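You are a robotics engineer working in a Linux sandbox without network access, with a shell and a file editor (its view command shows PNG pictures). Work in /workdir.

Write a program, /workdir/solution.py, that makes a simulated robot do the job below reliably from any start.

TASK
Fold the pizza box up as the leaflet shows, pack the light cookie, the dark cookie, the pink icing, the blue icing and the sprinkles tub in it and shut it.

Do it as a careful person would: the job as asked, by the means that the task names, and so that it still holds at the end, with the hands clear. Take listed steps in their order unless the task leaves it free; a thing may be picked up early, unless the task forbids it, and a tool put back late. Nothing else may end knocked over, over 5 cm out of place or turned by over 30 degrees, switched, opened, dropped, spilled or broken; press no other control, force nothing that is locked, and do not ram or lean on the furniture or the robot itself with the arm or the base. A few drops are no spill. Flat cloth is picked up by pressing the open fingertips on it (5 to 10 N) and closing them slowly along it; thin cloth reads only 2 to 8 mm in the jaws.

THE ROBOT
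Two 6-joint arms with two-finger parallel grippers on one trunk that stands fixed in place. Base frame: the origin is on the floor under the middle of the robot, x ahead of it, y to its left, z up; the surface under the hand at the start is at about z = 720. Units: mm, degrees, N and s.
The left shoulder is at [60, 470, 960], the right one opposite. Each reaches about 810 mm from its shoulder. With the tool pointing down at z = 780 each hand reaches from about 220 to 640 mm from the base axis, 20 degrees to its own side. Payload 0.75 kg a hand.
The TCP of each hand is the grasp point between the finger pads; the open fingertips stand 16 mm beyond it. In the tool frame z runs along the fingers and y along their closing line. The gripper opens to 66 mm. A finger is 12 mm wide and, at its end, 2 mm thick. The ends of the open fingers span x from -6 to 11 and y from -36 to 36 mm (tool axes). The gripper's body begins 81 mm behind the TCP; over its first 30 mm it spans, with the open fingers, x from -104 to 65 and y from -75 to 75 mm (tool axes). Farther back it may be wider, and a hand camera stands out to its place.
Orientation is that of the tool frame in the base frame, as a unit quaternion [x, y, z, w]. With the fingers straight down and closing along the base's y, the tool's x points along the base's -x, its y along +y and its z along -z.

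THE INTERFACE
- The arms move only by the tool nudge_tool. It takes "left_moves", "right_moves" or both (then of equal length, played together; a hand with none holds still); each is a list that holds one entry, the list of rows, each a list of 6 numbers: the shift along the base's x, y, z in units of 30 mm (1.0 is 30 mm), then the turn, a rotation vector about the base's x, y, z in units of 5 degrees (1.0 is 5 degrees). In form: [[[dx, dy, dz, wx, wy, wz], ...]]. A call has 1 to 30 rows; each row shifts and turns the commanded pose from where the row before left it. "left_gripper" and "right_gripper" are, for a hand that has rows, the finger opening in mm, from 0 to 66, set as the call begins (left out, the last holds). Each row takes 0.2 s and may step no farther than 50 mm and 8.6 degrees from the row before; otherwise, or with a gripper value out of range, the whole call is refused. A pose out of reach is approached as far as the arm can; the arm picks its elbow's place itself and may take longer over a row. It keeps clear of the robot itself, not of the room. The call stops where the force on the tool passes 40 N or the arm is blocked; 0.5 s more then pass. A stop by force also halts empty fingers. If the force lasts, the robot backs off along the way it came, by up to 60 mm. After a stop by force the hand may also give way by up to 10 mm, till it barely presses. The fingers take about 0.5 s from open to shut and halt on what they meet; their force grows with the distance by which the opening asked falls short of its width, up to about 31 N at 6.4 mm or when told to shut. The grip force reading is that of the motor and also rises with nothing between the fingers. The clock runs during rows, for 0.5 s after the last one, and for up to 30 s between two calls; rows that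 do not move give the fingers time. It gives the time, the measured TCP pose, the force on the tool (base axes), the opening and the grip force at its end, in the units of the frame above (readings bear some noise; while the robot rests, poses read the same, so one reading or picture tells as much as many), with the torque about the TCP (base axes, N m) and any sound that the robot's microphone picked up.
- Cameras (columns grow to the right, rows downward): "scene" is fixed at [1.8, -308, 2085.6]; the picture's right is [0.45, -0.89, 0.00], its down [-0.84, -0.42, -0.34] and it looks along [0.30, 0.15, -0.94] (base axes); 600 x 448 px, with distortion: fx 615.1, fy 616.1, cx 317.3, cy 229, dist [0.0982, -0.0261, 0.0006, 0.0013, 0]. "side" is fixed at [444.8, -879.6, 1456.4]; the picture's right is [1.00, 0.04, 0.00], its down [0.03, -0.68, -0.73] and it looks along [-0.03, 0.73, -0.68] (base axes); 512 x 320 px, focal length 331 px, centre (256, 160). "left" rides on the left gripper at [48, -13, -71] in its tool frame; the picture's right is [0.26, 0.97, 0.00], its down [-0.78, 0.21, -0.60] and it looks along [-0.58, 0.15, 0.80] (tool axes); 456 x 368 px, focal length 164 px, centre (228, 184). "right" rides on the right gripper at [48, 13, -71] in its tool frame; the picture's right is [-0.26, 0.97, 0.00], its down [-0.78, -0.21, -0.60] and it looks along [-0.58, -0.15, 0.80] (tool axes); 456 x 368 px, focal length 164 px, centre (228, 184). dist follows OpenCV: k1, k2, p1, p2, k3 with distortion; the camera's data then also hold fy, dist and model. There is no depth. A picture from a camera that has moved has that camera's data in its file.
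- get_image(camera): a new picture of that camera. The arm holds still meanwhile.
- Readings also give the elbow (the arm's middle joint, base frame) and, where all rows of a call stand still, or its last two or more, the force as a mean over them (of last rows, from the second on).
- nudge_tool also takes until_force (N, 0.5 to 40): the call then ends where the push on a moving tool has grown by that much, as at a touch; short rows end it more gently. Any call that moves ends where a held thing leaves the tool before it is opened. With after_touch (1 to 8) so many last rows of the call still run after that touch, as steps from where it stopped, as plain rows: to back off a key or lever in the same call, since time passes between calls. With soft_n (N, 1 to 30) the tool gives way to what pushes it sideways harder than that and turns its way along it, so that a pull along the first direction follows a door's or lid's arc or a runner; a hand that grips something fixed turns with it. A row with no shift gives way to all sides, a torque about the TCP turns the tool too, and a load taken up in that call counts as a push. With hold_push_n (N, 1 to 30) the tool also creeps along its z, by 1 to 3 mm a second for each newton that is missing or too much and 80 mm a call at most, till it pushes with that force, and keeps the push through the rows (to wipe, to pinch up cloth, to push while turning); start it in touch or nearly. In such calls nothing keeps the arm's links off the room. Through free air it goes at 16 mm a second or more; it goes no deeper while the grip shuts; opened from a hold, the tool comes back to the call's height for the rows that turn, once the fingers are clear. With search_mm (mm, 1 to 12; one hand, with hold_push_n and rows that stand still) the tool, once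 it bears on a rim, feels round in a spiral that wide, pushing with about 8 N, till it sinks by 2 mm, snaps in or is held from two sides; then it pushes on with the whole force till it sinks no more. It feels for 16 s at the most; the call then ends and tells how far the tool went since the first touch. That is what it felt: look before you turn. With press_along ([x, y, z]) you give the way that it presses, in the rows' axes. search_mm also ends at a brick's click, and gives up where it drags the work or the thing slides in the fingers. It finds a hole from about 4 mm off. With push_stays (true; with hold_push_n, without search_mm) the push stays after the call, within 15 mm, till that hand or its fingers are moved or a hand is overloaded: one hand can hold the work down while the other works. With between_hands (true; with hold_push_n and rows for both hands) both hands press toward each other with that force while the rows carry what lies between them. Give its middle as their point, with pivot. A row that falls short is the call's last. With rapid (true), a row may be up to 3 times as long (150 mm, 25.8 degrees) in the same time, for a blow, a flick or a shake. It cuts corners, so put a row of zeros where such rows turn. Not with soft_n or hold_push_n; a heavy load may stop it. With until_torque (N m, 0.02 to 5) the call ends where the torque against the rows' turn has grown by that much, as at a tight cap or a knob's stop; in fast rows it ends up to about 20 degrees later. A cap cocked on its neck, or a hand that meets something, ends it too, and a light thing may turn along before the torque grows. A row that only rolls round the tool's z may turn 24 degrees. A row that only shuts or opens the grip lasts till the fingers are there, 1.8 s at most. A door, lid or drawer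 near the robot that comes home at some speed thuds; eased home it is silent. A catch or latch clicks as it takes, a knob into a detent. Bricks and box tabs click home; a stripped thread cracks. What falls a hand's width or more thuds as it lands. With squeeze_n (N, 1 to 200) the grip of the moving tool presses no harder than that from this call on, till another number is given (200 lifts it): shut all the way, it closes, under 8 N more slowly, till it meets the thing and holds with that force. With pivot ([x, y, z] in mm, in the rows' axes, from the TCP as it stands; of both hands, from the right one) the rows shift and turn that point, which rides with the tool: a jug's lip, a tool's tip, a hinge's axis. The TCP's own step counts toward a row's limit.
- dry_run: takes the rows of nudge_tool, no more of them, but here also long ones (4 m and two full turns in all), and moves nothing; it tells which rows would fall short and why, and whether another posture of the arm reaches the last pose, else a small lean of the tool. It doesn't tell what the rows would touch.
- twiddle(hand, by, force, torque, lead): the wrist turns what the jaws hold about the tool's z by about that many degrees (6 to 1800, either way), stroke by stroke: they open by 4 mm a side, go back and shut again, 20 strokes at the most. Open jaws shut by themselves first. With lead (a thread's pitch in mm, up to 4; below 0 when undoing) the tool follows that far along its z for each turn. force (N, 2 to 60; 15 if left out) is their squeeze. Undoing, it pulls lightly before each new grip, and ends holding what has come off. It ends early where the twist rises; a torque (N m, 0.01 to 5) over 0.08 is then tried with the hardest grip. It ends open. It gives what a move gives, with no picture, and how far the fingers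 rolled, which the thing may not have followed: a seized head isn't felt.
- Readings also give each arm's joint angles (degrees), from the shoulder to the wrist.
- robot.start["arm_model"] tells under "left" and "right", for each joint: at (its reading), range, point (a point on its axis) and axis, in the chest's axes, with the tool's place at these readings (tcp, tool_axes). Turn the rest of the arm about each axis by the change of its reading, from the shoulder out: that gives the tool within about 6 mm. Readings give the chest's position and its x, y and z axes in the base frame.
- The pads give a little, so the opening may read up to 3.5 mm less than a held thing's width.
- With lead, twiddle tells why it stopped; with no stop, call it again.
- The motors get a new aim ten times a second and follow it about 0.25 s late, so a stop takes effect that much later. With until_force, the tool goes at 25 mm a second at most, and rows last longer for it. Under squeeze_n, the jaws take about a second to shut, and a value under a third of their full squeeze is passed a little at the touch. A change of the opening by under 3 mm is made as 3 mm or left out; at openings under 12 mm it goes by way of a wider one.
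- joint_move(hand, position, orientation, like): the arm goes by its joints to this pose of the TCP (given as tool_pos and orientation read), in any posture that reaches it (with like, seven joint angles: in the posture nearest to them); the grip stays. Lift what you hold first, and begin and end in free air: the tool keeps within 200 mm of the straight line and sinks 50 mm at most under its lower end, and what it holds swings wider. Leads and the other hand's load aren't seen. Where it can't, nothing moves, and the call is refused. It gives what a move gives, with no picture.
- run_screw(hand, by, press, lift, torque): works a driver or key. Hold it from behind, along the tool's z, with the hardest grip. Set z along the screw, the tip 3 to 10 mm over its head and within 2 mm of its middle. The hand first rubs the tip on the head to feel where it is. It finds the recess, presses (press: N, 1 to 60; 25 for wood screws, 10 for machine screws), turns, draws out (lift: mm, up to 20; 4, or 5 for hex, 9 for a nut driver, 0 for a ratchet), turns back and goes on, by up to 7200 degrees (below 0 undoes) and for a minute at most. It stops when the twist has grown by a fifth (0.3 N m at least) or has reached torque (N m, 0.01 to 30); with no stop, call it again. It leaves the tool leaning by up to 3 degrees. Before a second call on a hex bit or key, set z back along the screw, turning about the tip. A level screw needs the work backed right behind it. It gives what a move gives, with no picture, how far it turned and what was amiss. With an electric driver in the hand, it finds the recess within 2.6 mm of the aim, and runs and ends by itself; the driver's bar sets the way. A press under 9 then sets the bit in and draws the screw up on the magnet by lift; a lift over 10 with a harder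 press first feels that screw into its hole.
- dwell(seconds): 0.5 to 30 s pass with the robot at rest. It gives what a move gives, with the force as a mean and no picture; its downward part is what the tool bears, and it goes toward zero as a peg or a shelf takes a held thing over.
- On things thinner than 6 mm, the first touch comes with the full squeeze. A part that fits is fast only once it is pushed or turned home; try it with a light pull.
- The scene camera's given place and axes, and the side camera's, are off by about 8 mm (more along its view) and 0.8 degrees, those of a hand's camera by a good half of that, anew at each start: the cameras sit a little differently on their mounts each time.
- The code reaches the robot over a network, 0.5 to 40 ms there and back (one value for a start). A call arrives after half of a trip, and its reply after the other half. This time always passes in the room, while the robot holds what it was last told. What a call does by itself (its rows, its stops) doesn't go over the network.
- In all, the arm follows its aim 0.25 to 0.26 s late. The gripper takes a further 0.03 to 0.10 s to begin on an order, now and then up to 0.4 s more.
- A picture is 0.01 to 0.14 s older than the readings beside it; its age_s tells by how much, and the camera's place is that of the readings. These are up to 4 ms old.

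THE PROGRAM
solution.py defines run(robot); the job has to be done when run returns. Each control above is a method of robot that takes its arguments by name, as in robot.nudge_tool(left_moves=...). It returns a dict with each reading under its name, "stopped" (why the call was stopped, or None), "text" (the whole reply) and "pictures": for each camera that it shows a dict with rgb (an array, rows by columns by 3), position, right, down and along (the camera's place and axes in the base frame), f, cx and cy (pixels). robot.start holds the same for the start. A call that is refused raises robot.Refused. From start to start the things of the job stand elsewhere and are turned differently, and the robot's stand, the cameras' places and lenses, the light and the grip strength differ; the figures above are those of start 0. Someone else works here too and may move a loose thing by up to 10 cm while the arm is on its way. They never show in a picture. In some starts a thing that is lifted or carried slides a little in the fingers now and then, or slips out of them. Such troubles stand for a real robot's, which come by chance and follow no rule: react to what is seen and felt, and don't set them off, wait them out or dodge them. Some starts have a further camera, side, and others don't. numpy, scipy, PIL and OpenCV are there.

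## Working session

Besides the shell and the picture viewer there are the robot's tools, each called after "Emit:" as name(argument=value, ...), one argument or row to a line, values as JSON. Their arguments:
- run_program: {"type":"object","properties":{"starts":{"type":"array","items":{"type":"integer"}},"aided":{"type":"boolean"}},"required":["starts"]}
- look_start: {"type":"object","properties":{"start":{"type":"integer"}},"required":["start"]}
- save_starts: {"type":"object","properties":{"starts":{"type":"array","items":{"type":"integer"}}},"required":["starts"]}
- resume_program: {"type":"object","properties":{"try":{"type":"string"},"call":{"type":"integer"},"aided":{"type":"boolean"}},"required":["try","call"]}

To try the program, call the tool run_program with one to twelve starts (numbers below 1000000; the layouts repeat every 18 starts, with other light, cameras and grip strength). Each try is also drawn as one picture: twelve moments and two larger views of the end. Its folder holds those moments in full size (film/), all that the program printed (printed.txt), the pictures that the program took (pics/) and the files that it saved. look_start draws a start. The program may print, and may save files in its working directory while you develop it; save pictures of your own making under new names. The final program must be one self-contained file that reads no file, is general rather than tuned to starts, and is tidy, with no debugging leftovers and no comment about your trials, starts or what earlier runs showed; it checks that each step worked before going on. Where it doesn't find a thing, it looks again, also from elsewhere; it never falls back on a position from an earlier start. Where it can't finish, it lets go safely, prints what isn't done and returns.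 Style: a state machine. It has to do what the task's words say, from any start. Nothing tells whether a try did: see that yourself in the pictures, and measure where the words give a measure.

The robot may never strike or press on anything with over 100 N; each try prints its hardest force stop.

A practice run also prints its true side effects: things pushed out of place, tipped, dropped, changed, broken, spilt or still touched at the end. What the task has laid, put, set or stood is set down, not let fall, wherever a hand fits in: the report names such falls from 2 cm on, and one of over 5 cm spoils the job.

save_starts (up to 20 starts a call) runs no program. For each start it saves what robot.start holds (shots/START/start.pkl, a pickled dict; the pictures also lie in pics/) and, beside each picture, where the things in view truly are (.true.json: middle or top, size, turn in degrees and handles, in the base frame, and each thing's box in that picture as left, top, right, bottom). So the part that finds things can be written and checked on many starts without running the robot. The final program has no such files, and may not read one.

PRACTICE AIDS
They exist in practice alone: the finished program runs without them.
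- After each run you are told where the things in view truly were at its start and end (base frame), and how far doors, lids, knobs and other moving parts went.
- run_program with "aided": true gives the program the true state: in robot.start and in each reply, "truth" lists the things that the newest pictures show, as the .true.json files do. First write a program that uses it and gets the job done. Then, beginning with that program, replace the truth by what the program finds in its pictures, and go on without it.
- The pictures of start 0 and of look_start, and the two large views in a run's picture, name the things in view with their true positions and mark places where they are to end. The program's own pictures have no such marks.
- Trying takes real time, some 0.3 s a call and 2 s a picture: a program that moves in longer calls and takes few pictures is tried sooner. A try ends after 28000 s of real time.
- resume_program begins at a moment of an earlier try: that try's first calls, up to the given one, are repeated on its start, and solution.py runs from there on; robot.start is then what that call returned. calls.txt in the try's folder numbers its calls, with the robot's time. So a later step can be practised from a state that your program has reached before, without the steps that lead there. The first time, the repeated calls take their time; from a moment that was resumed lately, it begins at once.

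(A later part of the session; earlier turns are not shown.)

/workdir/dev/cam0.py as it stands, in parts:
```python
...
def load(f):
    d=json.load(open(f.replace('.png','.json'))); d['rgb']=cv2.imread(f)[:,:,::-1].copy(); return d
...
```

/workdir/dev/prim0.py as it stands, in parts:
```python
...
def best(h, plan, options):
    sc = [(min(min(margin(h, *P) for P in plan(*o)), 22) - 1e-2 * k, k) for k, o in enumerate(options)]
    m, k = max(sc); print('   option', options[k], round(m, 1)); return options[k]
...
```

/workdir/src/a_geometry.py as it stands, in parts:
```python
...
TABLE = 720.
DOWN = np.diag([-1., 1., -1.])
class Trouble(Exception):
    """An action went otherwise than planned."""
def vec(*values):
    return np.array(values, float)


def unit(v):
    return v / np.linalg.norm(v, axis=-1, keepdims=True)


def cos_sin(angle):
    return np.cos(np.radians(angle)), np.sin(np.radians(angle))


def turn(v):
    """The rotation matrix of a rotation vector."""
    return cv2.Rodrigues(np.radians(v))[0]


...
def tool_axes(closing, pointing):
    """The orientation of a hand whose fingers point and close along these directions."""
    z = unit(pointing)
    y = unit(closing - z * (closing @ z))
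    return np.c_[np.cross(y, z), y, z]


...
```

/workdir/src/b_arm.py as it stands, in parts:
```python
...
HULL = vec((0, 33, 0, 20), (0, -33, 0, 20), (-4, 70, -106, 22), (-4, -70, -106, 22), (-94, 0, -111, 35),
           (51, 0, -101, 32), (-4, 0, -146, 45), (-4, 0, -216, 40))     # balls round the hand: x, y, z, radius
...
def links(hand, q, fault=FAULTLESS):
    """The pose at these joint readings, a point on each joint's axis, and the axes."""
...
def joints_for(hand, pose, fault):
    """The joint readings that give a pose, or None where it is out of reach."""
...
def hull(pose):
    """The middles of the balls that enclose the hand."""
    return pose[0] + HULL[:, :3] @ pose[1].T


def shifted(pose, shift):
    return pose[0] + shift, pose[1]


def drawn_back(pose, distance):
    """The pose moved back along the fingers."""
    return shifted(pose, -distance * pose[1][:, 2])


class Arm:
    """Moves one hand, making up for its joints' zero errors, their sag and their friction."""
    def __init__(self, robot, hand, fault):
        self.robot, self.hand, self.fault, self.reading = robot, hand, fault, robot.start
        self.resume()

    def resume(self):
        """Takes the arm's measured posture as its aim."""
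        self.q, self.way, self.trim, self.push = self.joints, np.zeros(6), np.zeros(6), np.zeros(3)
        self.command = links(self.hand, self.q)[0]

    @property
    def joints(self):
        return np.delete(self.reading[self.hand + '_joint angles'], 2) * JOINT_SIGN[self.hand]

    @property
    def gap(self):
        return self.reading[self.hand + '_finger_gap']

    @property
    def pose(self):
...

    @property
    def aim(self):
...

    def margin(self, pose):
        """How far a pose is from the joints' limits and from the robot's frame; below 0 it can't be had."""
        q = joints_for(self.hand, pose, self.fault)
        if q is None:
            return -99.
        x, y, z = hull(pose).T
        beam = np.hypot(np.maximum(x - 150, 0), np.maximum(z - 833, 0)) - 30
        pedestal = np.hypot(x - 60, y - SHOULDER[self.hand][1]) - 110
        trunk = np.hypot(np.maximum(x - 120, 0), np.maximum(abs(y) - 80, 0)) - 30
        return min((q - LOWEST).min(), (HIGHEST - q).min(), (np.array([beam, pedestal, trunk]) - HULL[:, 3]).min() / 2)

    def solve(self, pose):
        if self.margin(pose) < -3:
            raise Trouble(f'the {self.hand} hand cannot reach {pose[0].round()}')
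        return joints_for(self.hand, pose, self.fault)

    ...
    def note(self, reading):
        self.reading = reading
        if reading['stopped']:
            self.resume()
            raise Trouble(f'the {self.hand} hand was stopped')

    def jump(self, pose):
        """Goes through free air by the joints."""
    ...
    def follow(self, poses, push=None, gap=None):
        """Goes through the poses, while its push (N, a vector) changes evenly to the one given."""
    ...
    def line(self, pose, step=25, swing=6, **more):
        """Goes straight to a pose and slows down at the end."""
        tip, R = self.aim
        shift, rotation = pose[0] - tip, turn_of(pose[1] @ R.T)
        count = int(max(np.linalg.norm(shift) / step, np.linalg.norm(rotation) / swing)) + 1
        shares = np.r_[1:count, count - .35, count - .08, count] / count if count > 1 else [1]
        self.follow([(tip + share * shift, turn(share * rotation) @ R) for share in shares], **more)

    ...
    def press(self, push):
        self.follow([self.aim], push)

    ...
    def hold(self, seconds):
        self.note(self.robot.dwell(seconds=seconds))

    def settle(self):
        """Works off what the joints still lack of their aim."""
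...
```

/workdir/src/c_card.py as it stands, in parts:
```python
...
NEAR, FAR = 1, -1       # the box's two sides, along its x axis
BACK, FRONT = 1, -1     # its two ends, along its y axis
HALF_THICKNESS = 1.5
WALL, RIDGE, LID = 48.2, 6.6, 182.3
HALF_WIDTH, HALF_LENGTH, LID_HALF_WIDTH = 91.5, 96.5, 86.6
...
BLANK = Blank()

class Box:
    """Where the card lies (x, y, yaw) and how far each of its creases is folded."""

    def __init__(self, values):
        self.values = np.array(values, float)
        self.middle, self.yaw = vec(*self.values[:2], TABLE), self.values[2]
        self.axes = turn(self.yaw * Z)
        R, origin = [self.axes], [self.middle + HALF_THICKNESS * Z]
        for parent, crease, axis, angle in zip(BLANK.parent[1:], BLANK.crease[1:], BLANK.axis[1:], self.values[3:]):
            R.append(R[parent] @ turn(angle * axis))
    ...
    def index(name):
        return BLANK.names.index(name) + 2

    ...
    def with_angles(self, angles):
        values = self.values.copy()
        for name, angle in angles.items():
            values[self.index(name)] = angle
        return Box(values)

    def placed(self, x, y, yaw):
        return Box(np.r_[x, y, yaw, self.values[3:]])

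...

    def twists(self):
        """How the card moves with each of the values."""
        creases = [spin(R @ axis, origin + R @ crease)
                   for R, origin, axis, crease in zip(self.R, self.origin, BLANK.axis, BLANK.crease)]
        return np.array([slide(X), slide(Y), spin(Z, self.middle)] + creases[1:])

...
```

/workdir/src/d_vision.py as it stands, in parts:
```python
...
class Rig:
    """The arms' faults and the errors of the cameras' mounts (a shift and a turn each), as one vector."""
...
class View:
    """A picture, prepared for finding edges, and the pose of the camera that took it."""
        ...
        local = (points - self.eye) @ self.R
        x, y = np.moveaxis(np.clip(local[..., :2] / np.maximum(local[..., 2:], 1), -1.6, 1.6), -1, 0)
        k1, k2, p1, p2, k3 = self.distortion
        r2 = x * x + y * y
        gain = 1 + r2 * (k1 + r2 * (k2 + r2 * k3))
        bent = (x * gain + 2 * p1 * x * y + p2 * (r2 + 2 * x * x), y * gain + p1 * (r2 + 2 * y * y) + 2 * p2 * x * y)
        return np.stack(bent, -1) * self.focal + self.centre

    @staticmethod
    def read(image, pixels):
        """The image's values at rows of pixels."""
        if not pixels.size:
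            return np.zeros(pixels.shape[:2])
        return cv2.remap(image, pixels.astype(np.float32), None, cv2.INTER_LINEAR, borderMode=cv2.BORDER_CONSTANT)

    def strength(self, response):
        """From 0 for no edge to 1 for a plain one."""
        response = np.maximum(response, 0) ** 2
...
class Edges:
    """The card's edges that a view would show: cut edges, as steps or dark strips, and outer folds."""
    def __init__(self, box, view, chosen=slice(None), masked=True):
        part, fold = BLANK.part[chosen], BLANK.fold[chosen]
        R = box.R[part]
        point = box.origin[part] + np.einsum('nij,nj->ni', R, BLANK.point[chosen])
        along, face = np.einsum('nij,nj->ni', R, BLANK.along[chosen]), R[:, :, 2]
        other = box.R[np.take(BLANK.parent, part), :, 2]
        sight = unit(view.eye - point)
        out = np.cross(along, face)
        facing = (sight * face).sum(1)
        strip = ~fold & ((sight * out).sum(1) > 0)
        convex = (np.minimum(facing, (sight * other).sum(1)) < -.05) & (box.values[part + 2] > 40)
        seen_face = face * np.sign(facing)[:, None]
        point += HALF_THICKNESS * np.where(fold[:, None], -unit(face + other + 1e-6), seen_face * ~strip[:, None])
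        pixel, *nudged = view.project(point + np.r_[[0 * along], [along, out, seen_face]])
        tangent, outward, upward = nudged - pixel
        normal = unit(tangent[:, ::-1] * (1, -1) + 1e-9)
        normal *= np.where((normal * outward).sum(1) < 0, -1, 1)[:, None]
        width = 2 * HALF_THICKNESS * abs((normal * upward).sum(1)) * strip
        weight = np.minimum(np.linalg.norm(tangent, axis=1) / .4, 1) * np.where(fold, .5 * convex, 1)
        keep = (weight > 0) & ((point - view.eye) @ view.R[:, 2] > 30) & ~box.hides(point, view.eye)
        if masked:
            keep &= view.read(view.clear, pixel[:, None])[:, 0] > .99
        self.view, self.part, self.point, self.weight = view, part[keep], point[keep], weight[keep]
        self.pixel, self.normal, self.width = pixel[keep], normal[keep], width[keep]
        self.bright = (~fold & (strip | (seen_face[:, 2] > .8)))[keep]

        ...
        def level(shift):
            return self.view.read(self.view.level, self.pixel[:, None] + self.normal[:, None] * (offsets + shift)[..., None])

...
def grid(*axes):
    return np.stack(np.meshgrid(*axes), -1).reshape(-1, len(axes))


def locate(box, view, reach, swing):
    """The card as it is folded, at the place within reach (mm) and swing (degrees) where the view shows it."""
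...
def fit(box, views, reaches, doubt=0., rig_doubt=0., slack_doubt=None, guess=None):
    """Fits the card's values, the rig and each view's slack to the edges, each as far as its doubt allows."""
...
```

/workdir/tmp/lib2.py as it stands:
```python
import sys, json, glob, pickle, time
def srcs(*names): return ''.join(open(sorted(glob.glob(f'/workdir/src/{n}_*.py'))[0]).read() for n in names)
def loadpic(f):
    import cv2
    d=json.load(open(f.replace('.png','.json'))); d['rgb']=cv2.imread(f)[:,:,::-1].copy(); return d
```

```bash
cd /workdir; python3 - <<'E'
s=open('src/c_card.py').read()
s=s.replace('''class Box:
''','''class Crease:
    """A crease: a point on it, the way its part points when flat, and the way that it folds."""

    def __init__(self, origin, out, up):
        self.origin, self.out, self.up, self.axis = origin, out, up, np.cross(out, up)

    def ray(self, angle):
        cos, sin = cos_sin(angle)
        return cos * self.out + sin * self.up

    def at(self, out, up, angle=0):
        """A point that turns with the part: so far along it, and so far off its inner face."""
        return self.origin + out * self.ray(angle) + up * self.ray(angle + 90)

    def hand(self, tip, lean, tilt=0, flip=1):
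        """A pose closing across the crease: leaning about it, tilted along it, and either way round."""
        return tip, turn(tilt * self.ray(lean)) @ tool_axes(flip * self.ray(lean), -self.ray(lean + 90))


class Box:
''')
s=s.replace('''    def twists(self):''','''    def crease(self, name, along=0):
        """A part's crease, with its origin at this place along it (as on the flat blank)."""
        k = BLANK.names.index(name)
        R, origin = self.R[BLANK.parent[k]], self.origin[BLANK.parent[k]]
        return Crease(origin + R @ (BLANK.crease[k] + along * abs(BLANK.axis[k])), R @ np.cross(Z, BLANK.axis[k]), R[:, 2])

    def points(self):
        """Points along all of its edges."""
        return self.origin[BLANK.part] + np.einsum('nij,nj->ni', self.R[BLANK.part], BLANK.point)

    def twists(self):''')
s=s.replace('''    @staticmethod
    def flat(''','''    @property
    def slope(self):
        """How steeply the back wall and the lid rise together."""
        return self['back'] + self['lid'] * LID / (LID + WALL)

    @staticmethod
    def flat(''')
s=s.replace('''    def placed(self''','''    def sloped(self, slope):
        return self.with_angles({'back': slope, 'lid': 0})

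    def placed(self''')
open('src/c_card.py','w').write(s)
s=open('src/d_vision.py').read()
s=s.replace("point = box.origin[part] + np.einsum('nij,nj->ni', R, BLANK.point[chosen])","point = box.points()[chosen]")
s+='''

def support(box, views, chosen=slice(None)):
    return sum(Edges(box, view, chosen).support() for view in views)


def scan(box, views, name, expected):
    """The card with this crease at the angle that the views show; it takes evidence to leave the expected one."""
    chosen = BLANK.carries[BLANK.names.index(name)][BLANK.part] | (BLANK.part == 0)
    angles = np.r_[box[name], np.arange(-6, 125, 3.)]
    scores = [support(box.with_angles({name: angle}), views, chosen) - min(abs(angle - expected) / 4, 6) for angle in angles]
    return box.with_angles({name: angles[np.argmax(scores)]})


def track(expected, views, names):
    """The card as the views show it, of which the first is the scene's. The named creases may be anywhere."""
    doubt = np.r_[30, 30, 10, np.full(len(BLANK.names) - 1, 2.)]
    doubt[[Box.index(name) for name in names]] = 8
    boxes = [expected, locate(expected, views[0], 135, 36)]
    box = max((fit(box, views, (5, 3, 2), doubt * (doubt > 8)) for box in boxes), key=lambda box: support(box, views))
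    for _ in range(2):
        for name in names:
            box = scan(box, views, name, expected[name])
        box = fit(box, views, (3, 2, 1.5), doubt)
    return box


'''
open('src/d_vision.py','w').write(s)
s=open('src/b_arm.py').read()
s=s.replace('''        self.robot, self.hand, self.fault, self.reading = robot, hand, fault, robot.start
''','''        self.robot, self.hand, self.fault, self.reading = robot, hand, fault, robot.start
        self.longer, self.clicks = 0., 0
''')
s=s.replace("return links(self.hand, self.joints, self.fault)[0]","return self.pose_at(self.joints)").replace("return links(self.hand, self.q, self.fault)[0]","return self.pose_at(self.q)")
s=s.replace('''    def margin(self, pose):''','''    def pose_at(self, q):
        return drawn_back(links(self.hand, q, self.fault)[0], -self.longer)

    def joints_at(self, pose):
        return joints_for(self.hand, drawn_back(pose, self.longer), self.fault)

    def margin(self, pose):''').replace("q = joints_for(self.hand, pose, self.fault)","q = self.joints_at(pose)").replace("return joints_for(self.hand, pose, self.fault)","return self.joints_at(pose)")
s=s.replace('''        self.reading = reading
''','''        self.reading = reading
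        self.clicks += sum(line.count('click') for line in reading['text'].splitlines() if line.startswith('heard'))
''')
s=s.replace('''    def solve(self, pose):''','''    def easiest(self, plan, styles):
        """Of the poses that plan(*style) gives for each style, those that the arm reaches best."""
        plans = [plan(*style) for style in styles]
        margins = [min(22, *map(self.margin, poses)) for poses in plans]
        if max(margins) < -3:
            raise Trouble(f'the {self.hand} hand finds no way to reach the work')
        return styles[np.argmax(margins)], plans[np.argmax(margins)]

    def solve(self, pose):''')
s=s.replace('"""Of the poses that plan(*style) gives for each style, those that the arm reaches best."""','"""The style for which the arm best reaches all the poses of plan(*style), and those poses."""')
open('src/b_arm.py','w').write(s)
E
cd src; cat > e_bench.py <<'E'
# ---------------------------------------------------------------------------------------- looking and getting about

PARKED = {'left': (vec(350, 330, 985), DOWN), 'right': (vec(400, -680, 950), DOWN)}


def gazing(target, R, distance):
    """The pose from which the hand's camera sees a target, clear of the fingers, at this distance."""
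    return target - R @ (vec(44, 0, -87) + distance * unit(vec(-.15, 0, 1))), R


class Bench:
    """The two arms, the cameras and what is known of the card."""

    def __init__(self, robot):
        self.robot, self.rig = robot, Rig(robot.start)
        self.left, self.right = (Arm(robot, hand, self.rig.values[Rig.FAULT[hand]]) for hand in ('left', 'right'))
        self.box = Box.flat(400, -250, 180)
        self.unsure = []

    def view(self, camera):
        arm = {'left': self.left, 'right': self.right}.get(camera)
        if arm:
            arm.hold(.5)
        return View(self.rig, camera, self.robot.get_image(camera=camera)['pictures'][camera], arm and arm.joints)

    def room(self, pose):
        """How far the hand would be from the card and from whatever is low on the table."""
        balls = hull(pose)
        to_card = np.linalg.norm(balls[:, None] - self.box.points(), axis=2).min(1)
        return (np.minimum(to_card, balls[:, 2] - TABLE - 25) - HULL[:, 3]).min()

    def travel(self, arm, pose):
        """Takes an empty hand to a pose in free air, over the top of the card."""
        here = arm.aim
        needed = min(20, self.room(here) - 3, self.room(pose) - 3)
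        for rise, fall in sorted(grid(*[np.arange(0, 161, 40)] * 2), key=sum):
            start, end = shifted(here, rise * Z), shifted(pose, fall * Z)
            if min(arm.margin(start) + 99 * (rise == 0), arm.margin(end)) < -3:
                continue
            way = np.linspace(arm.joints_at(start) if rise else arm.q, arm.joints_at(end), 16)
            if min(self.room(arm.pose_at(q)) for q in way) > needed:
                break
        else:
            raise Trouble(f'the {arm.hand} hand finds no free way')
        if rise:
            arm.line(start, step=45)
        try:
            arm.jump(end)
        except self.robot.Refused:
            for q in way[3::4]:
                arm.jump(arm.pose_at(q))
        if fall:
            arm.line(pose, step=45)

    def park(self, arm):
        self.travel(arm, PARKED[arm.hand])

    def stations(self, arm, count):
        """A short tour of widely different postures from which the hand's camera sees the flat blank."""
        poses = []
        for y, distance, heading, tilt, way in grid((-130, 60, 250), (200, 290), np.arange(0, 360, 45), (0, 25, 45),
                                                    np.arange(0, 360, 60)):
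            pose = gazing(self.box.at(0, y, 0), turn(tilt * vec(*cos_sin(way), 0)) @ turn(heading * Z) @ DOWN, distance)
            if arm.margin(pose) > 10 and self.room(pose) > 40 and (hull(pose)[:, 0] + HULL[:, 3]).max() < 600:
                poses.append(pose)
        q = np.array([arm.joints_at(pose) for pose in poses]) * vec(3, 2, 2, 1, 2, .7)
        chosen = [np.linalg.norm(q - q.mean(0), axis=1).argmin()]
        while len(chosen) < count:
            chosen.append(np.linalg.norm(q[:, None] - q[chosen], axis=2).min(1).argmax())
        tour = [chosen.pop(0)]
        while chosen:
            tour.append(chosen.pop(np.linalg.norm(q[chosen] - q[tour[-1]], axis=1).argmin()))
        return [poses[k] for k in tour]

    def feel_fingers(self):
        """Finds the right hand's true length by touching the blank."""
        arm, heights = self.right, []
        arm.grip(0)
        for y in (-40, 120):
            def plan(x, heading):
                return [(self.box.at(x, y, z), turn(heading * Z) @ DOWN) for z in (70, 12, -2)]
            _, (above, near, under) = arm.easiest(plan, grid((0, 60, -60), (0, 45, -45)))
            self.travel(arm, above)
            arm.line(near)
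            arm.line(under, step=5)
            heights.append(arm.pose[0][2] - TABLE - 2 * HALF_THICKNESS)
            arm.line(above)
        arm.longer += np.mean(heights)

    def look(self, y=0):
        """Finds the card anew, with the right hand's camera on this place along it, then with the scene's."""
        arm, views = self.right, []
        arm.grip(66, rows=1)
        for tilt, distance in ((0, 320), (30, 270), (-30, 270)):
            def plan(lean, heading):
                R = turn(tilt * self.box.axes[:, 0]) @ turn((self.box.yaw + 180 + heading) * Z) @ turn(lean * Y) @ DOWN
                return [gazing(self.box.at(0, y, 25 + y / 4), R, distance)]
            self.travel(arm, arm.easiest(plan, grid((0, -15, 15), (0, 25, -25)))[1][0])
            views.append(self.view('right'))
        self.park(arm)
        views.insert(0, self.view('scene'))
        self.box, self.unsure = track(self.box, views, self.unsure), []

    def expect(self, angles):
        """Notes which creases an action works on, and where it should leave them."""
        self.box = self.box.with_angles(angles)
        self.unsure = [name for name in BLANK.names if name in angles or name in self.unsure]

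    def approach(self, arm, pose, gap):
        """Goes to the pose from which an action begins, and makes sure that the card has not been moved."""
        arm.grip(gap, rows=1)
        self.travel(arm, pose)


E
cat > f_folding.py <<'E'
# ---------------------------------------------------------------------------------------- folding
# A crease keeps about two thirds of an angle at which it has been held, so each is bent well past its aim.

SET_TIME = 8
FLIPS = (1, -1)


def styles(*tilts):
    return [(tilt, flip) for tilt in tilts for flip in FLIPS]


def kept(angle):
    """Where a crease comes to rest after it was held at this angle."""
    return .645 * (angle - 12)


class Folder(Bench):
    """The right hand's work on the card. Each action starts from what was last seen."""

    def pinch_ear(self, crease, style):
        """Grips a flat ear across its width, with one fingertip in the slit beside it."""
        arm = self.right

        def pose(out, up, lean):
            return crease.hand(crease.at(out, up), lean, *style)

        self.approach(arm, pose(21, 60, -2), 60)
        for out, lean in ((21, -2), (23, -1), (21, -3)):
            arm.line(pose(out, 6, lean), push=0 * Z)
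            arm.settle()
            arm.line(pose(out, 0, lean), push=-7 * Z)
            arm.grip(34, rows=5, squeeze=12)
            if 40 < arm.gap < 44:
                arm.line(pose(23, -1.5, 0))
                arm.grip(0, rows=3)
                return
            arm.grip(60)
        raise Trouble('the fingers missed the ear')

    def moved(self, pose, place, share=1):
        """Where a pose that is fixed to the card goes as the card is carried to a place (x, y, yaw)."""
        shift = share * (place - self.box.values[:3])
        R = turn(shift[2] * Z)
        return self.box.middle + shift * (1, 1, 0) + R @ (pose[0] - self.box.middle), R @ pose[1]

    def carry(self, place):
        shift = place - self.box.values[:3]
        count = int(max(np.hypot(*shift[:2]) / 15, abs(shift[2]) / 3)) + 2
        self.right.follow([self.moved(self.right.aim, place, (k + 1) / count) for k in range(count)], push=0 * Z)
        self.box = self.box.placed(*place)

    def move_blank(self, place):
        """Slides the flat blank by one of its ears."""
        def plan(side, y, tilt, flip):
            crease = self.box.crease(('side', side), y)
            pose = crease.hand(crease.at(22, 0), 0, tilt, flip)
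            return [shifted(pose, 60 * Z)] + [self.moved(pose, place, share) for share in (0, .5, 1)]

        (side, y, *style), _ = self.right.easiest(
            plan, [(side, y, *style) for side in (FAR, NEAR) for y in (116, -118) for style in styles(10, -10)])
        self.pinch_ear(self.box.crease(('side', side), y), style)
        self.right.shift(Z, push=0 * Z)
        self.carry(place)
        self.right.grip(47, rows=3)
        self.right.shift(60 * Z)

    def move_box(self, place):
        """Slides the box by a side wall."""
        def plan(side, flip):
            crease = self.box.crease(('side', side))
            pose = crease.hand(crease.at(1, 20), 0, 0, flip)
            return [shifted(pose, 60 * Z), pose, shifted(self.moved(pose, place), 60 * Z), self.moved(pose, place)]

        arm = self.right
        _, (above, grip, *_) = arm.easiest(plan, styles(FAR, NEAR))
        self.approach(arm, above, 30)
        arm.line(grip)
        self.take_card()
        self.carry(place)
        arm.grip(30)
        arm.shift(60 * Z)

    def take_card(self):
        """Shuts the right hand on the faces of the card."""
        self.right.grip(0, rows=3)
        if not 1 < self.right.gap < 5:
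            raise Trouble('the fingers missed the card')

    def lift_side(self, side):
        """Levers a flat side wall up by its front ear, in three strokes."""
        arm, crease = self.right, self.box.crease(('side', side), -118)

        def stroke(tilt, flip, out=23):
            return [crease.hand(crease.at(out, -1, lean), lean, tilt, flip) for lean in range(1, 47, 3)]

        style, poses = arm.easiest(stroke, styles(10, -10))
        self.pinch_ear(crease, style)
        self.expect({('side', side): 76, ('ear', side, FRONT): 0})
        for squeeze in (200, 200, 12):
            arm.grip(0, rows=4, squeeze=squeeze)
            arm.follow(poses, push=-2 * Z)
            arm.hold(SET_TIME)
            arm.grip(47)
            arm.follow(stroke(*style, out=25)[-2::-2], push=-3 * Z)
        arm.shift(70 * Z, push=0 * Z)

    def stand_side(self, side, top):
        """Takes a half-raised side wall by its middle and bends it inward."""
        arm, crease = self.right, self.box.crease(('side', side))
        edge = WALL * cos_sin(self.box['side', side])[0]

        def plan(*style):
            around = crease.hand(crease.at(max(12, edge - 22), 14), -12, *style)
            return [shifted(around, 60 * Z), around] + [crease.hand(crease.at(0, 27, lean) + 6 * crease.out, lean, *style)
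                                                        for lean in np.linspace(-12, top - 87, 14)]

        _, (above, around, *bend) = arm.easiest(plan, styles(0, 12, -12, 22, -22))
        self.approach(arm, above, 60)
        self.expect({('side', side): kept(top), ('ear', side, FRONT): 0, ('ear', side, BACK): 0})
        arm.line(around)
        arm.grip(30)
        arm.line(bend[0], gap=0)
        arm.grip(0)
        arm.grip(7)
        self.take_card()
        arm.follow(bend[1:], push=-2 * Z)
        arm.hold(SET_TIME + 2)
        arm.follow(bend[:1:-1], push=0 * Z)
        arm.grip(30, rows=3)
        arm.shift(70 * Z)

    def fold_ear(self, side, end):
        """Turns an ear in, pressing down so that the box stays put."""
        arm, name = self.right, ('ear', side, end)
        crease = Crease(self.box.at(side * HALF_WIDTH, end * 93.3, 26), end * self.box.axes[:, 1], -side * self.box.axes[:, 0])
        start = self.box[name]
        top = min(153, start + 120)

        def pose(angle, flip):
            return crease.at(44, 0, angle), tool_axes(flip * crease.ray(angle + 90), -Z)

        (flip,), bend = arm.easiest(lambda flip: [pose(angle, flip) for angle in np.arange(start, top + 5, 6).clip(max=top)],
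                                    [(1,), (-1,)])
        self.approach(arm, shifted(bend[0], 55 * Z), 30)
        arm.line(bend[0])
        self.take_card()
        self.expect({('side', side): self.box['side', side], name: kept(top)})
        arm.press(-12 * Z)
        arm.follow(bend)
        arm.hold(SET_TIME)
        arm.follow([pose(angle, flip) for angle in np.linspace(top, kept(top), 9)])
        arm.grip(30)
        arm.shift(60 * Z, push=0 * Z)

    def tip_over(self, end):
        """Starts the front or back crease by tipping the box over it, held by an ear."""
        arm, name = self.right, 'back' if end == BACK else 'front'

        def plan(side, *style):
            crease = self.box.crease(name, side * 60)
            return [crease.hand(crease.at(-3.2, 19, lean), lean, *style) for lean in np.linspace(0, -50, 14)]

        arm_styles = [(side, *style) for side in (NEAR, FAR) for style in styles(0, 12, -12)]
        _, poses = arm.easiest(plan, arm_styles)
        self.approach(arm, shifted(poses[0], 60 * Z), 30)
        arm.line(poses[0])
        self.take_card()
        self.expect({name: 20 if end == BACK else 25})
        arm.press(-9 * Z)
        arm.follow(poses)
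        arm.hold(SET_TIME)
        arm.follow(poses[::-1])
        arm.grip(20)
        arm.shift(70 * Z, push=0 * Z)

    def raise_front(self):
        """Slides the fingers along the half-raised front flap and stands it up."""
        arm, crease = self.right, self.box.crease('front')

        def plan(*style):
            grip = crease.hand(crease.at(29, 19), -55, *style)
            outside = shifted(grip, 75 * (crease.ray(self.box['front'] + 2) - (grip[1][:, 2] @ crease.axis) * crease.axis))
            bend = [crease.hand(crease.at(0, 33, lean), lean, *style) for lean in np.linspace(-55, 0, 14)]
            return [drawn_back(bend[4], 80), outside, grip] + bend

        _, (away, outside, grip, *bend) = arm.easiest(plan, styles(0, 12, -12, 22, -22, 30, -30))
        self.approach(arm, outside, 40)
        arm.line(grip)
        self.take_card()
        self.expect({'front': 51})
        arm.follow(bend, push=-3 * Z)
        arm.hold(SET_TIME)
        arm.follow(bend[:3:-1], push=0 * Z)
        arm.grip(20)
        arm.line(away)

    def inner_wall(self, front, ridge, inner, out, off=0):
        """A point of the inner front wall with the creases at these angles, and off its outer face."""
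        crease = self.box.with_angles({'front': front, 'ridge': ridge}).crease('inner')
        return crease.at(out, -off, inner)

    def roll_front(self):
        """Bends the front flap's upper half over into the box."""
        arm, crease, start = self.right, self.box.crease('front'), self.box['front']

        def bent(fold, lean, gap, tilt, flip):
            tip, R = crease.hand(self.inner_wall(90, fold / 2, fold / 2, 32, 1.5) - 15 * crease.out, lean, tilt, flip)
            return tip - flip * R[:, 1] * gap / 2, R

        def plan(*style):
            poses = [crease.hand(self.inner_wall(start + (90 - start) * k, 32.5 * k, 32.5 * k, 32) - 15 * k * crease.out,
                                 start - 90 + (155 - start) * k, *style) for k in np.linspace(0, 1, 28)]
            return [drawn_back(poses[0], 45)] + poses

        style, (outside, *bend) = arm.easiest(plan, styles(0, 12, -12, 22, -22, 30, -30))
        self.approach(arm, outside, 34)
        arm.line(bend[0])
        self.take_card()
        self.expect({'front': 52, 'ridge': 58, 'inner': 18})
        arm.follow(bend[1:7], push=-9 * Z)
        arm.follow(bend[7:])
        for fold, lean, gap in ((75, 60, 10), (88, 55, 17), (100, 48, 24), (112, 40, 30), (125, 30, 30), (138, 22, 30),
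                                (150, 15, 30)):
            arm.line(bent(fold, lean, gap, *style), swing=3, push=-6 * Z, gap=gap)
        arm.hold(SET_TIME)
        arm.follow([bent(fold, 15, 30, *style) for fold in np.linspace(150, 90, 7)], push=0 * Z)
        arm.shift(50 * Z)

    def lock_front(self):
        """Squeezes the inner wall against the front wall and rocks it until both tabs click."""
        arm, crease = self.right, self.box.crease('front')
        start = vec(self.box['front'], self.box['ridge'], self.box['inner'])

        def astride(angles, out, lean, gap, tilt, flip):
            tip, R = crease.hand(self.inner_wall(*angles, out, 1.5), lean, tilt, flip)
            return tip + flip * R[:, 1] * gap / 2, R

        def plan(*style):
            return [astride(start + (vec(90, 95, 15) - start) * k, 41 - 3 * k, 15 * k - 20, 64, *style)
                    for k in np.linspace(0, 1, 16)]

        style, poses = arm.easiest(plan, styles(0, 12, -12))
        self.approach(arm, shifted(poses[0], 45 * Z + 8 * crease.out), 64)
        self.expect({'front': 90, 'ridge': 83, 'inner': 96, ('ear', NEAR, FRONT): 90, ('ear', FAR, FRONT): 90})
        arm.line(poses[0])
        arm.follow(poses[1:6], push=-5 * Z)
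        arm.follow(poses[6:])
        for inner in (20, 32, 44, 55, 66, 78):
            gap = (crease.origin - self.inner_wall(90, 92, inner, 38, 1.5)) @ crease.out + 1.5
            arm.line(astride((90, 92, inner), 38, 0, gap, *style), push=-4 * Z, gap=gap)
        tip, R = arm.pose
        tip = tip + ((crease.origin - tip) @ crease.out - 3.3) * crease.out
        for rise in (1, 3, 5, 8):
            arm.line((tip + rise * Z, R), push=0 * Z, gap=0)
            arm.grip(0)
            if arm.gap < 11:
                break
        tip, arm.clicks = arm.pose[0], 0
        for lean in (3, 6, 9, 12, 15, 6, -4, 6, 12, 18):
            arm.line((tip, turn(lean * crease.axis) @ R), swing=3, push=-5 * Z)
            if arm.clicks >= 2:
                break
        self.tabs = arm.clicks
        arm.grip(40)
        arm.line((tip + 55 * Z, R), push=0 * Z)

    def press_front(self):
        """Presses the front wall's ridge down level."""
        arm, crease = self.right, self.box.crease('front')
        _, (above, on) = arm.easiest(lambda *style: [crease.hand(crease.at(-3, z), 0, *style) for z in (85, 50)], styles(0))
        self.approach(arm, above, 0)
        arm.line(on, step=12)
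        arm.press(-16 * Z)
        arm.line(above, push=0 * Z)

    def fold_wing(self, side):
        """Twists a wing of the lid over, held near its front end."""
        arm, name, slope = self.right, ('wing', side), self.box.slope
        start, top = self.box[name], 160

        def pose(slope, angle, slant, flip, back=0):
            box = self.box.sloped(slope)
            crease, along = box.crease(name, 292), box.crease('flap').out
            cos, sin = cos_sin(slant)
            return (crease.at(32, 0, angle) + back * along,
                    tool_axes(flip * crease.ray(angle + 90), -cos * along - sin * crease.ray(angle)))

        def plan(*style):
            return ([pose(slope, kept(top), *style, 60), pose(slope, start, *style, 55), pose(slope, start, *style)]
                    + [pose(slope + 9, angle, *style, -2) for angle in np.linspace(start, top, 25)])

        style, (away, outside, grip, *bend) = arm.easiest(plan, styles(30, 34, 38))
        self.approach(arm, outside, 30)
        arm.line(grip)
        self.take_card()
        self.expect({'back': self.box['back'], name: 90})
        arm.line(bend[0], push=-6 * self.box.sloped(slope + 9).crease('flap').out)
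        arm.follow(bend[1:])
        arm.hold(SET_TIME + 2)
        arm.follow([pose(slope + 9 * (1 - k), top + (kept(top) - top) * k, *style) for k in np.linspace(0, 1, 11)], push=0 * Z)
        arm.grip(30)
        arm.line(away)

    def fold_flap(self):
        """Bends the lid's flap only so far that it stays springy, for its spring holds the lid shut."""
        arm, slope, start, top = self.right, self.box.slope, self.box['flap'] + 8, 118

        def pose(slope, angle, *style):
            crease = self.box.sloped(slope).crease('flap')
            return crease.hand(crease.at(24, 0, angle), angle - 90, *style)

        def plan(*style):
            bend = [pose(np.interp(angle, (start, 100), (slope, 16)), angle, *style) for angle in np.linspace(start, top, 20)]
            return [drawn_back(pose(slope, kept(top), *style), 60), drawn_back(bend[0], 50)] + bend

        style, (away, outside, *bend) = arm.easiest(plan, styles(0))
        self.approach(arm, outside, 56)
        arm.line(bend[0])
        self.take_card()
        self.expect({'back': self.box['back'], 'flap': 65})
        arm.follow(bend[1:17])
        arm.follow(bend[17:], push=-3 * Z)
        arm.hold(SET_TIME + 2)
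        arm.follow([pose(16 + (slope - 16) * k, top + (kept(top) - top) * k, *style) for k in np.linspace(0, 1, 12)], push=0 * Z)
        arm.grip(36)
        arm.line(away)


E
cd ..; cat > tmp/place.py <<'E'
from lib2 import *
exec(srcs('a','b','c','d','e','f'))
start=pickle.load(open('shots/13/start.pkl','rb'))
class R0: start=start; Refused=KeyError
class Stop(Exception): pass
M=[]
def easiest(self,plan,styles):
    plans=[plan(*s) for s in styles]; m=[min(map(self.margin,p)) for p in plans]; k=int(np.argmax(m))
    M.append((m[k],styles[k],max((hull(p)[:,0]+HULL[:,3]).max() for p in plans[k]))); raise Stop
Arm.easiest=easiest
J=Folder(R0)
S={('side',1):85,('side',-1):85}; E={**S,**{('ear',a,b):88 for a in(1,-1) for b in (1,-1)}}
def m(f,ang,pl,*a):
    J.box=Box.flat(*pl).with_angles(ang)
    try: getattr(J,f)(*a)
    except Stop: return M[-1][0]
G={'sides':[('lift_side',{},s) for s in (1,-1)]+[('stand_side',{('side',s):76},s,146) for s in (1,-1)],
'ears':[('fold_ear',{**S,('ear',s,e):t},s,e) for s in (1,-1) for e in (1,-1) for t in (0,70)],
'front':[('tip_over',E,-1),('raise_front',{**E,'front':25}),('roll_front',{**E,'front':51}),('lock_front',{**E,'front':52,'ridge':58,'inner':18})],
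'back':[('tip_over',E,1)],'far':[('fold_wing',{**E,'back':19},-1)],'near':[('fold_wing',{**E,'back':19},1)],'flap':[('fold_flap',{**E,'back':19})]}
for g,L in G.items():
    out=[]
    for pl in grid((360,385,410,435),(-205,-240,-280,-320,-360,-400),np.arange(150,211,8)):
        out.append((min(m(f,ang,pl,*a) for f,ang,*a in L),pl))
    out.sort(key=lambda o:-o[0]); print(g,[(round(a),*[int(v) for v in p]) for a,p in out[:9]])
    pickle.dump(out,open(f'tmp/place_{g}.pkl','wb'))
E
time python3 tmp/place.py
```

```text
sides [(14, 385, -400, 150), (13, 410, -320, 150), (13, 385, -360, 150), (12, 385, -320, 150), (11, 410, -280, 150), (11, 385, -400, 158), (11, 410, -400, 158), (11, 435, -360, 150), (10, 410, -400, 166)]
ears [(19, 435, -320, 198), (19, 435, -360, 198), (19, 435, -400, 190), (18, 435, -360, 190), (17, 435, -400, 198), (17, 435, -400, 182), (17, 435, -320, 190), (16, 435, -360, 182), (14, 435, -320, 182)]
front [(19, 435, -400, 206), (17, 385, -400, 206), (17, 410, -400, 198), (16, 385, -400, 198), (16, 410, -360, 206), (16, 410, -400, 206), (16, 435, -360, 206), (15, 360, -400, 190), (15, 435, -400, 198)]
back [(29, 410, -280, 174), (29, 435, -320, 166), (28, 385, -205, 182), (28, 385, -240, 182), (28, 360, -280, 158), (28, 360, -360, 150), (28, 410, -280, 150), (28, 385, -320, 150), (28, 385, -240, 158)]
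far [(13, 385, -240, 158), (13, 410, -205, 158), (12, 435, -280, 150), (12, 360, -205, 166), (11, 410, -240, 158), (10, 435, -205, 158), (10, 435, -240, 150), (10, 385, -280, 158), (9, 360, -240, 166)]
near [(22, 410, -205, 190), (20, 360, -205, 198), (19, 410, -240, 190), (18, 435, -205, 190), (18, 360, -240, 198), (16, 385, -205, 198), (15, 435, -240, 190), (15, 410, -280, 190), (14, 360, -280, 198)]
flap [(31, 435, -205, 166), (30, 385, -205, 174), (30, 435, -240, 166), (28, 410, -205, 174), (28, 385, -240, 174), (27, 360, -205, 174), (27, 360, -240, 174), (27, 435, -280, 166), (26, 435, -205, 174)]
real	1m29.138s
user	1m29.013s
sys	0m0.092s
```

```bash
cd /workdir; python3 - <<'E'
import pickle,numpy as np
T={g:{tuple(p):m for m,p in pickle.load(open(f'tmp/place_{g}.pkl','rb'))} for g in ('sides','ears','front','back','far','near','flap')}
for g,ys in (('sides',(-320,-400)),('ears',(-320,-360,-400)),('front',(-360,-400)),('far',(-205,-240)),('near',(-205,-240)),('flap',(-205,-240))):
    for y in ys: print(g,y,' | '.join(' '.join('%3d'%T[g][x,y,a] for a in range(150,211,8)) for x in (360,385,410,435)))
E
```

```text
sides -320   6  -1  -8 -14 -16 -19 -22 -24 |  11   8   3  -1  -3  -6 -10 -11 |  12   9   5   7   6   5   2   0 |   9   8   6   1   4   7   5   5
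sides -400   6  -1  -8 -14 -16 -19 -22 -24 |  13  10   3  -1  -3  -6 -10 -11 |  10  10  10   9   8   5   2   0 |   7   6   7   8   9   8   6   2
ears -320 -16 -15 -11  -6  -2  -9 -13 -15 |  -8  -5  -1   5   9   1  -4  -7 |   2   4   9  11  13  13   6   2 |   9   9  10  12  14  16  18  14
ears -360 -16 -15 -11  -6  -2  -9 -13 -15 |  -8  -5  -1   5   9   1  -4  -7 |   2   4   9  11  13  13   6   2 |   9  10  11  13  15  18  18  14
ears -400 -17 -15 -11  -6  -2  -9 -13 -15 |  -8  -5  -1   5   9   1  -4  -7 |   0   4   9  11  14  13   6   2 |   8  10  12  14  16  18  17  14
front -360  -9   0   6  11   9   9   7   6 | -99  -4   3   9   8  11  13  11 | -99 -10   1   8   6  11  11  15 | -99 -99  -2   6   7  10  13  15
front -400   1   7  11  10  10  15  13  12 |  -3   4  10   8  10  13  16  16 |  -9   0   7   7  12  10  16  15 | -99  -3   5   7  10  12  14  19
far -205 -99  -1  11   3 -12 -99 -99 -99 | -20   8   8  -1 -99 -99 -99 -99 | -10  12   5  -8 -99 -99 -99 -99 |   0  10   1 -99 -99 -99 -99 -99
far -240 -19   2   8   0 -99 -99 -99 -99 |  -7  13   5  -6 -99 -99 -99 -99 |   0  10   1 -99 -99 -99 -99 -99 |  10   7  -3 -99 -99 -99 -99 -99
near -205 -99 -99 -99 -40 -27  -2  20  11 | -99 -99 -99 -34 -19   9  16   6 | -99 -99 -99 -28  -7  21  12   0 | -99 -99 -34 -24   4  18   7  -8
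near -240 -99 -99 -56 -37 -27  -2  17   9 | -99 -99 -46 -34 -19   9  13   4 | -99 -99 -37 -28  -7  18   9  -2 | -99 -99 -34 -24   4  15   4 -17
flap -205 -32 -20   0  27  26  18   8  -9 | -26 -13  10  30  23  14   2 -99 | -20  -2  21  28  20  10  -5 -99 | -13   6  30  26  17   6 -99 -99
flap -240 -26 -20   0  27  22  14   3 -99 | -26 -13  10  27  20  10  -4 -99 | -20  -2  21  25  17   6 -99 -99 | -13   6  30  23  14   0 -99 -99
```

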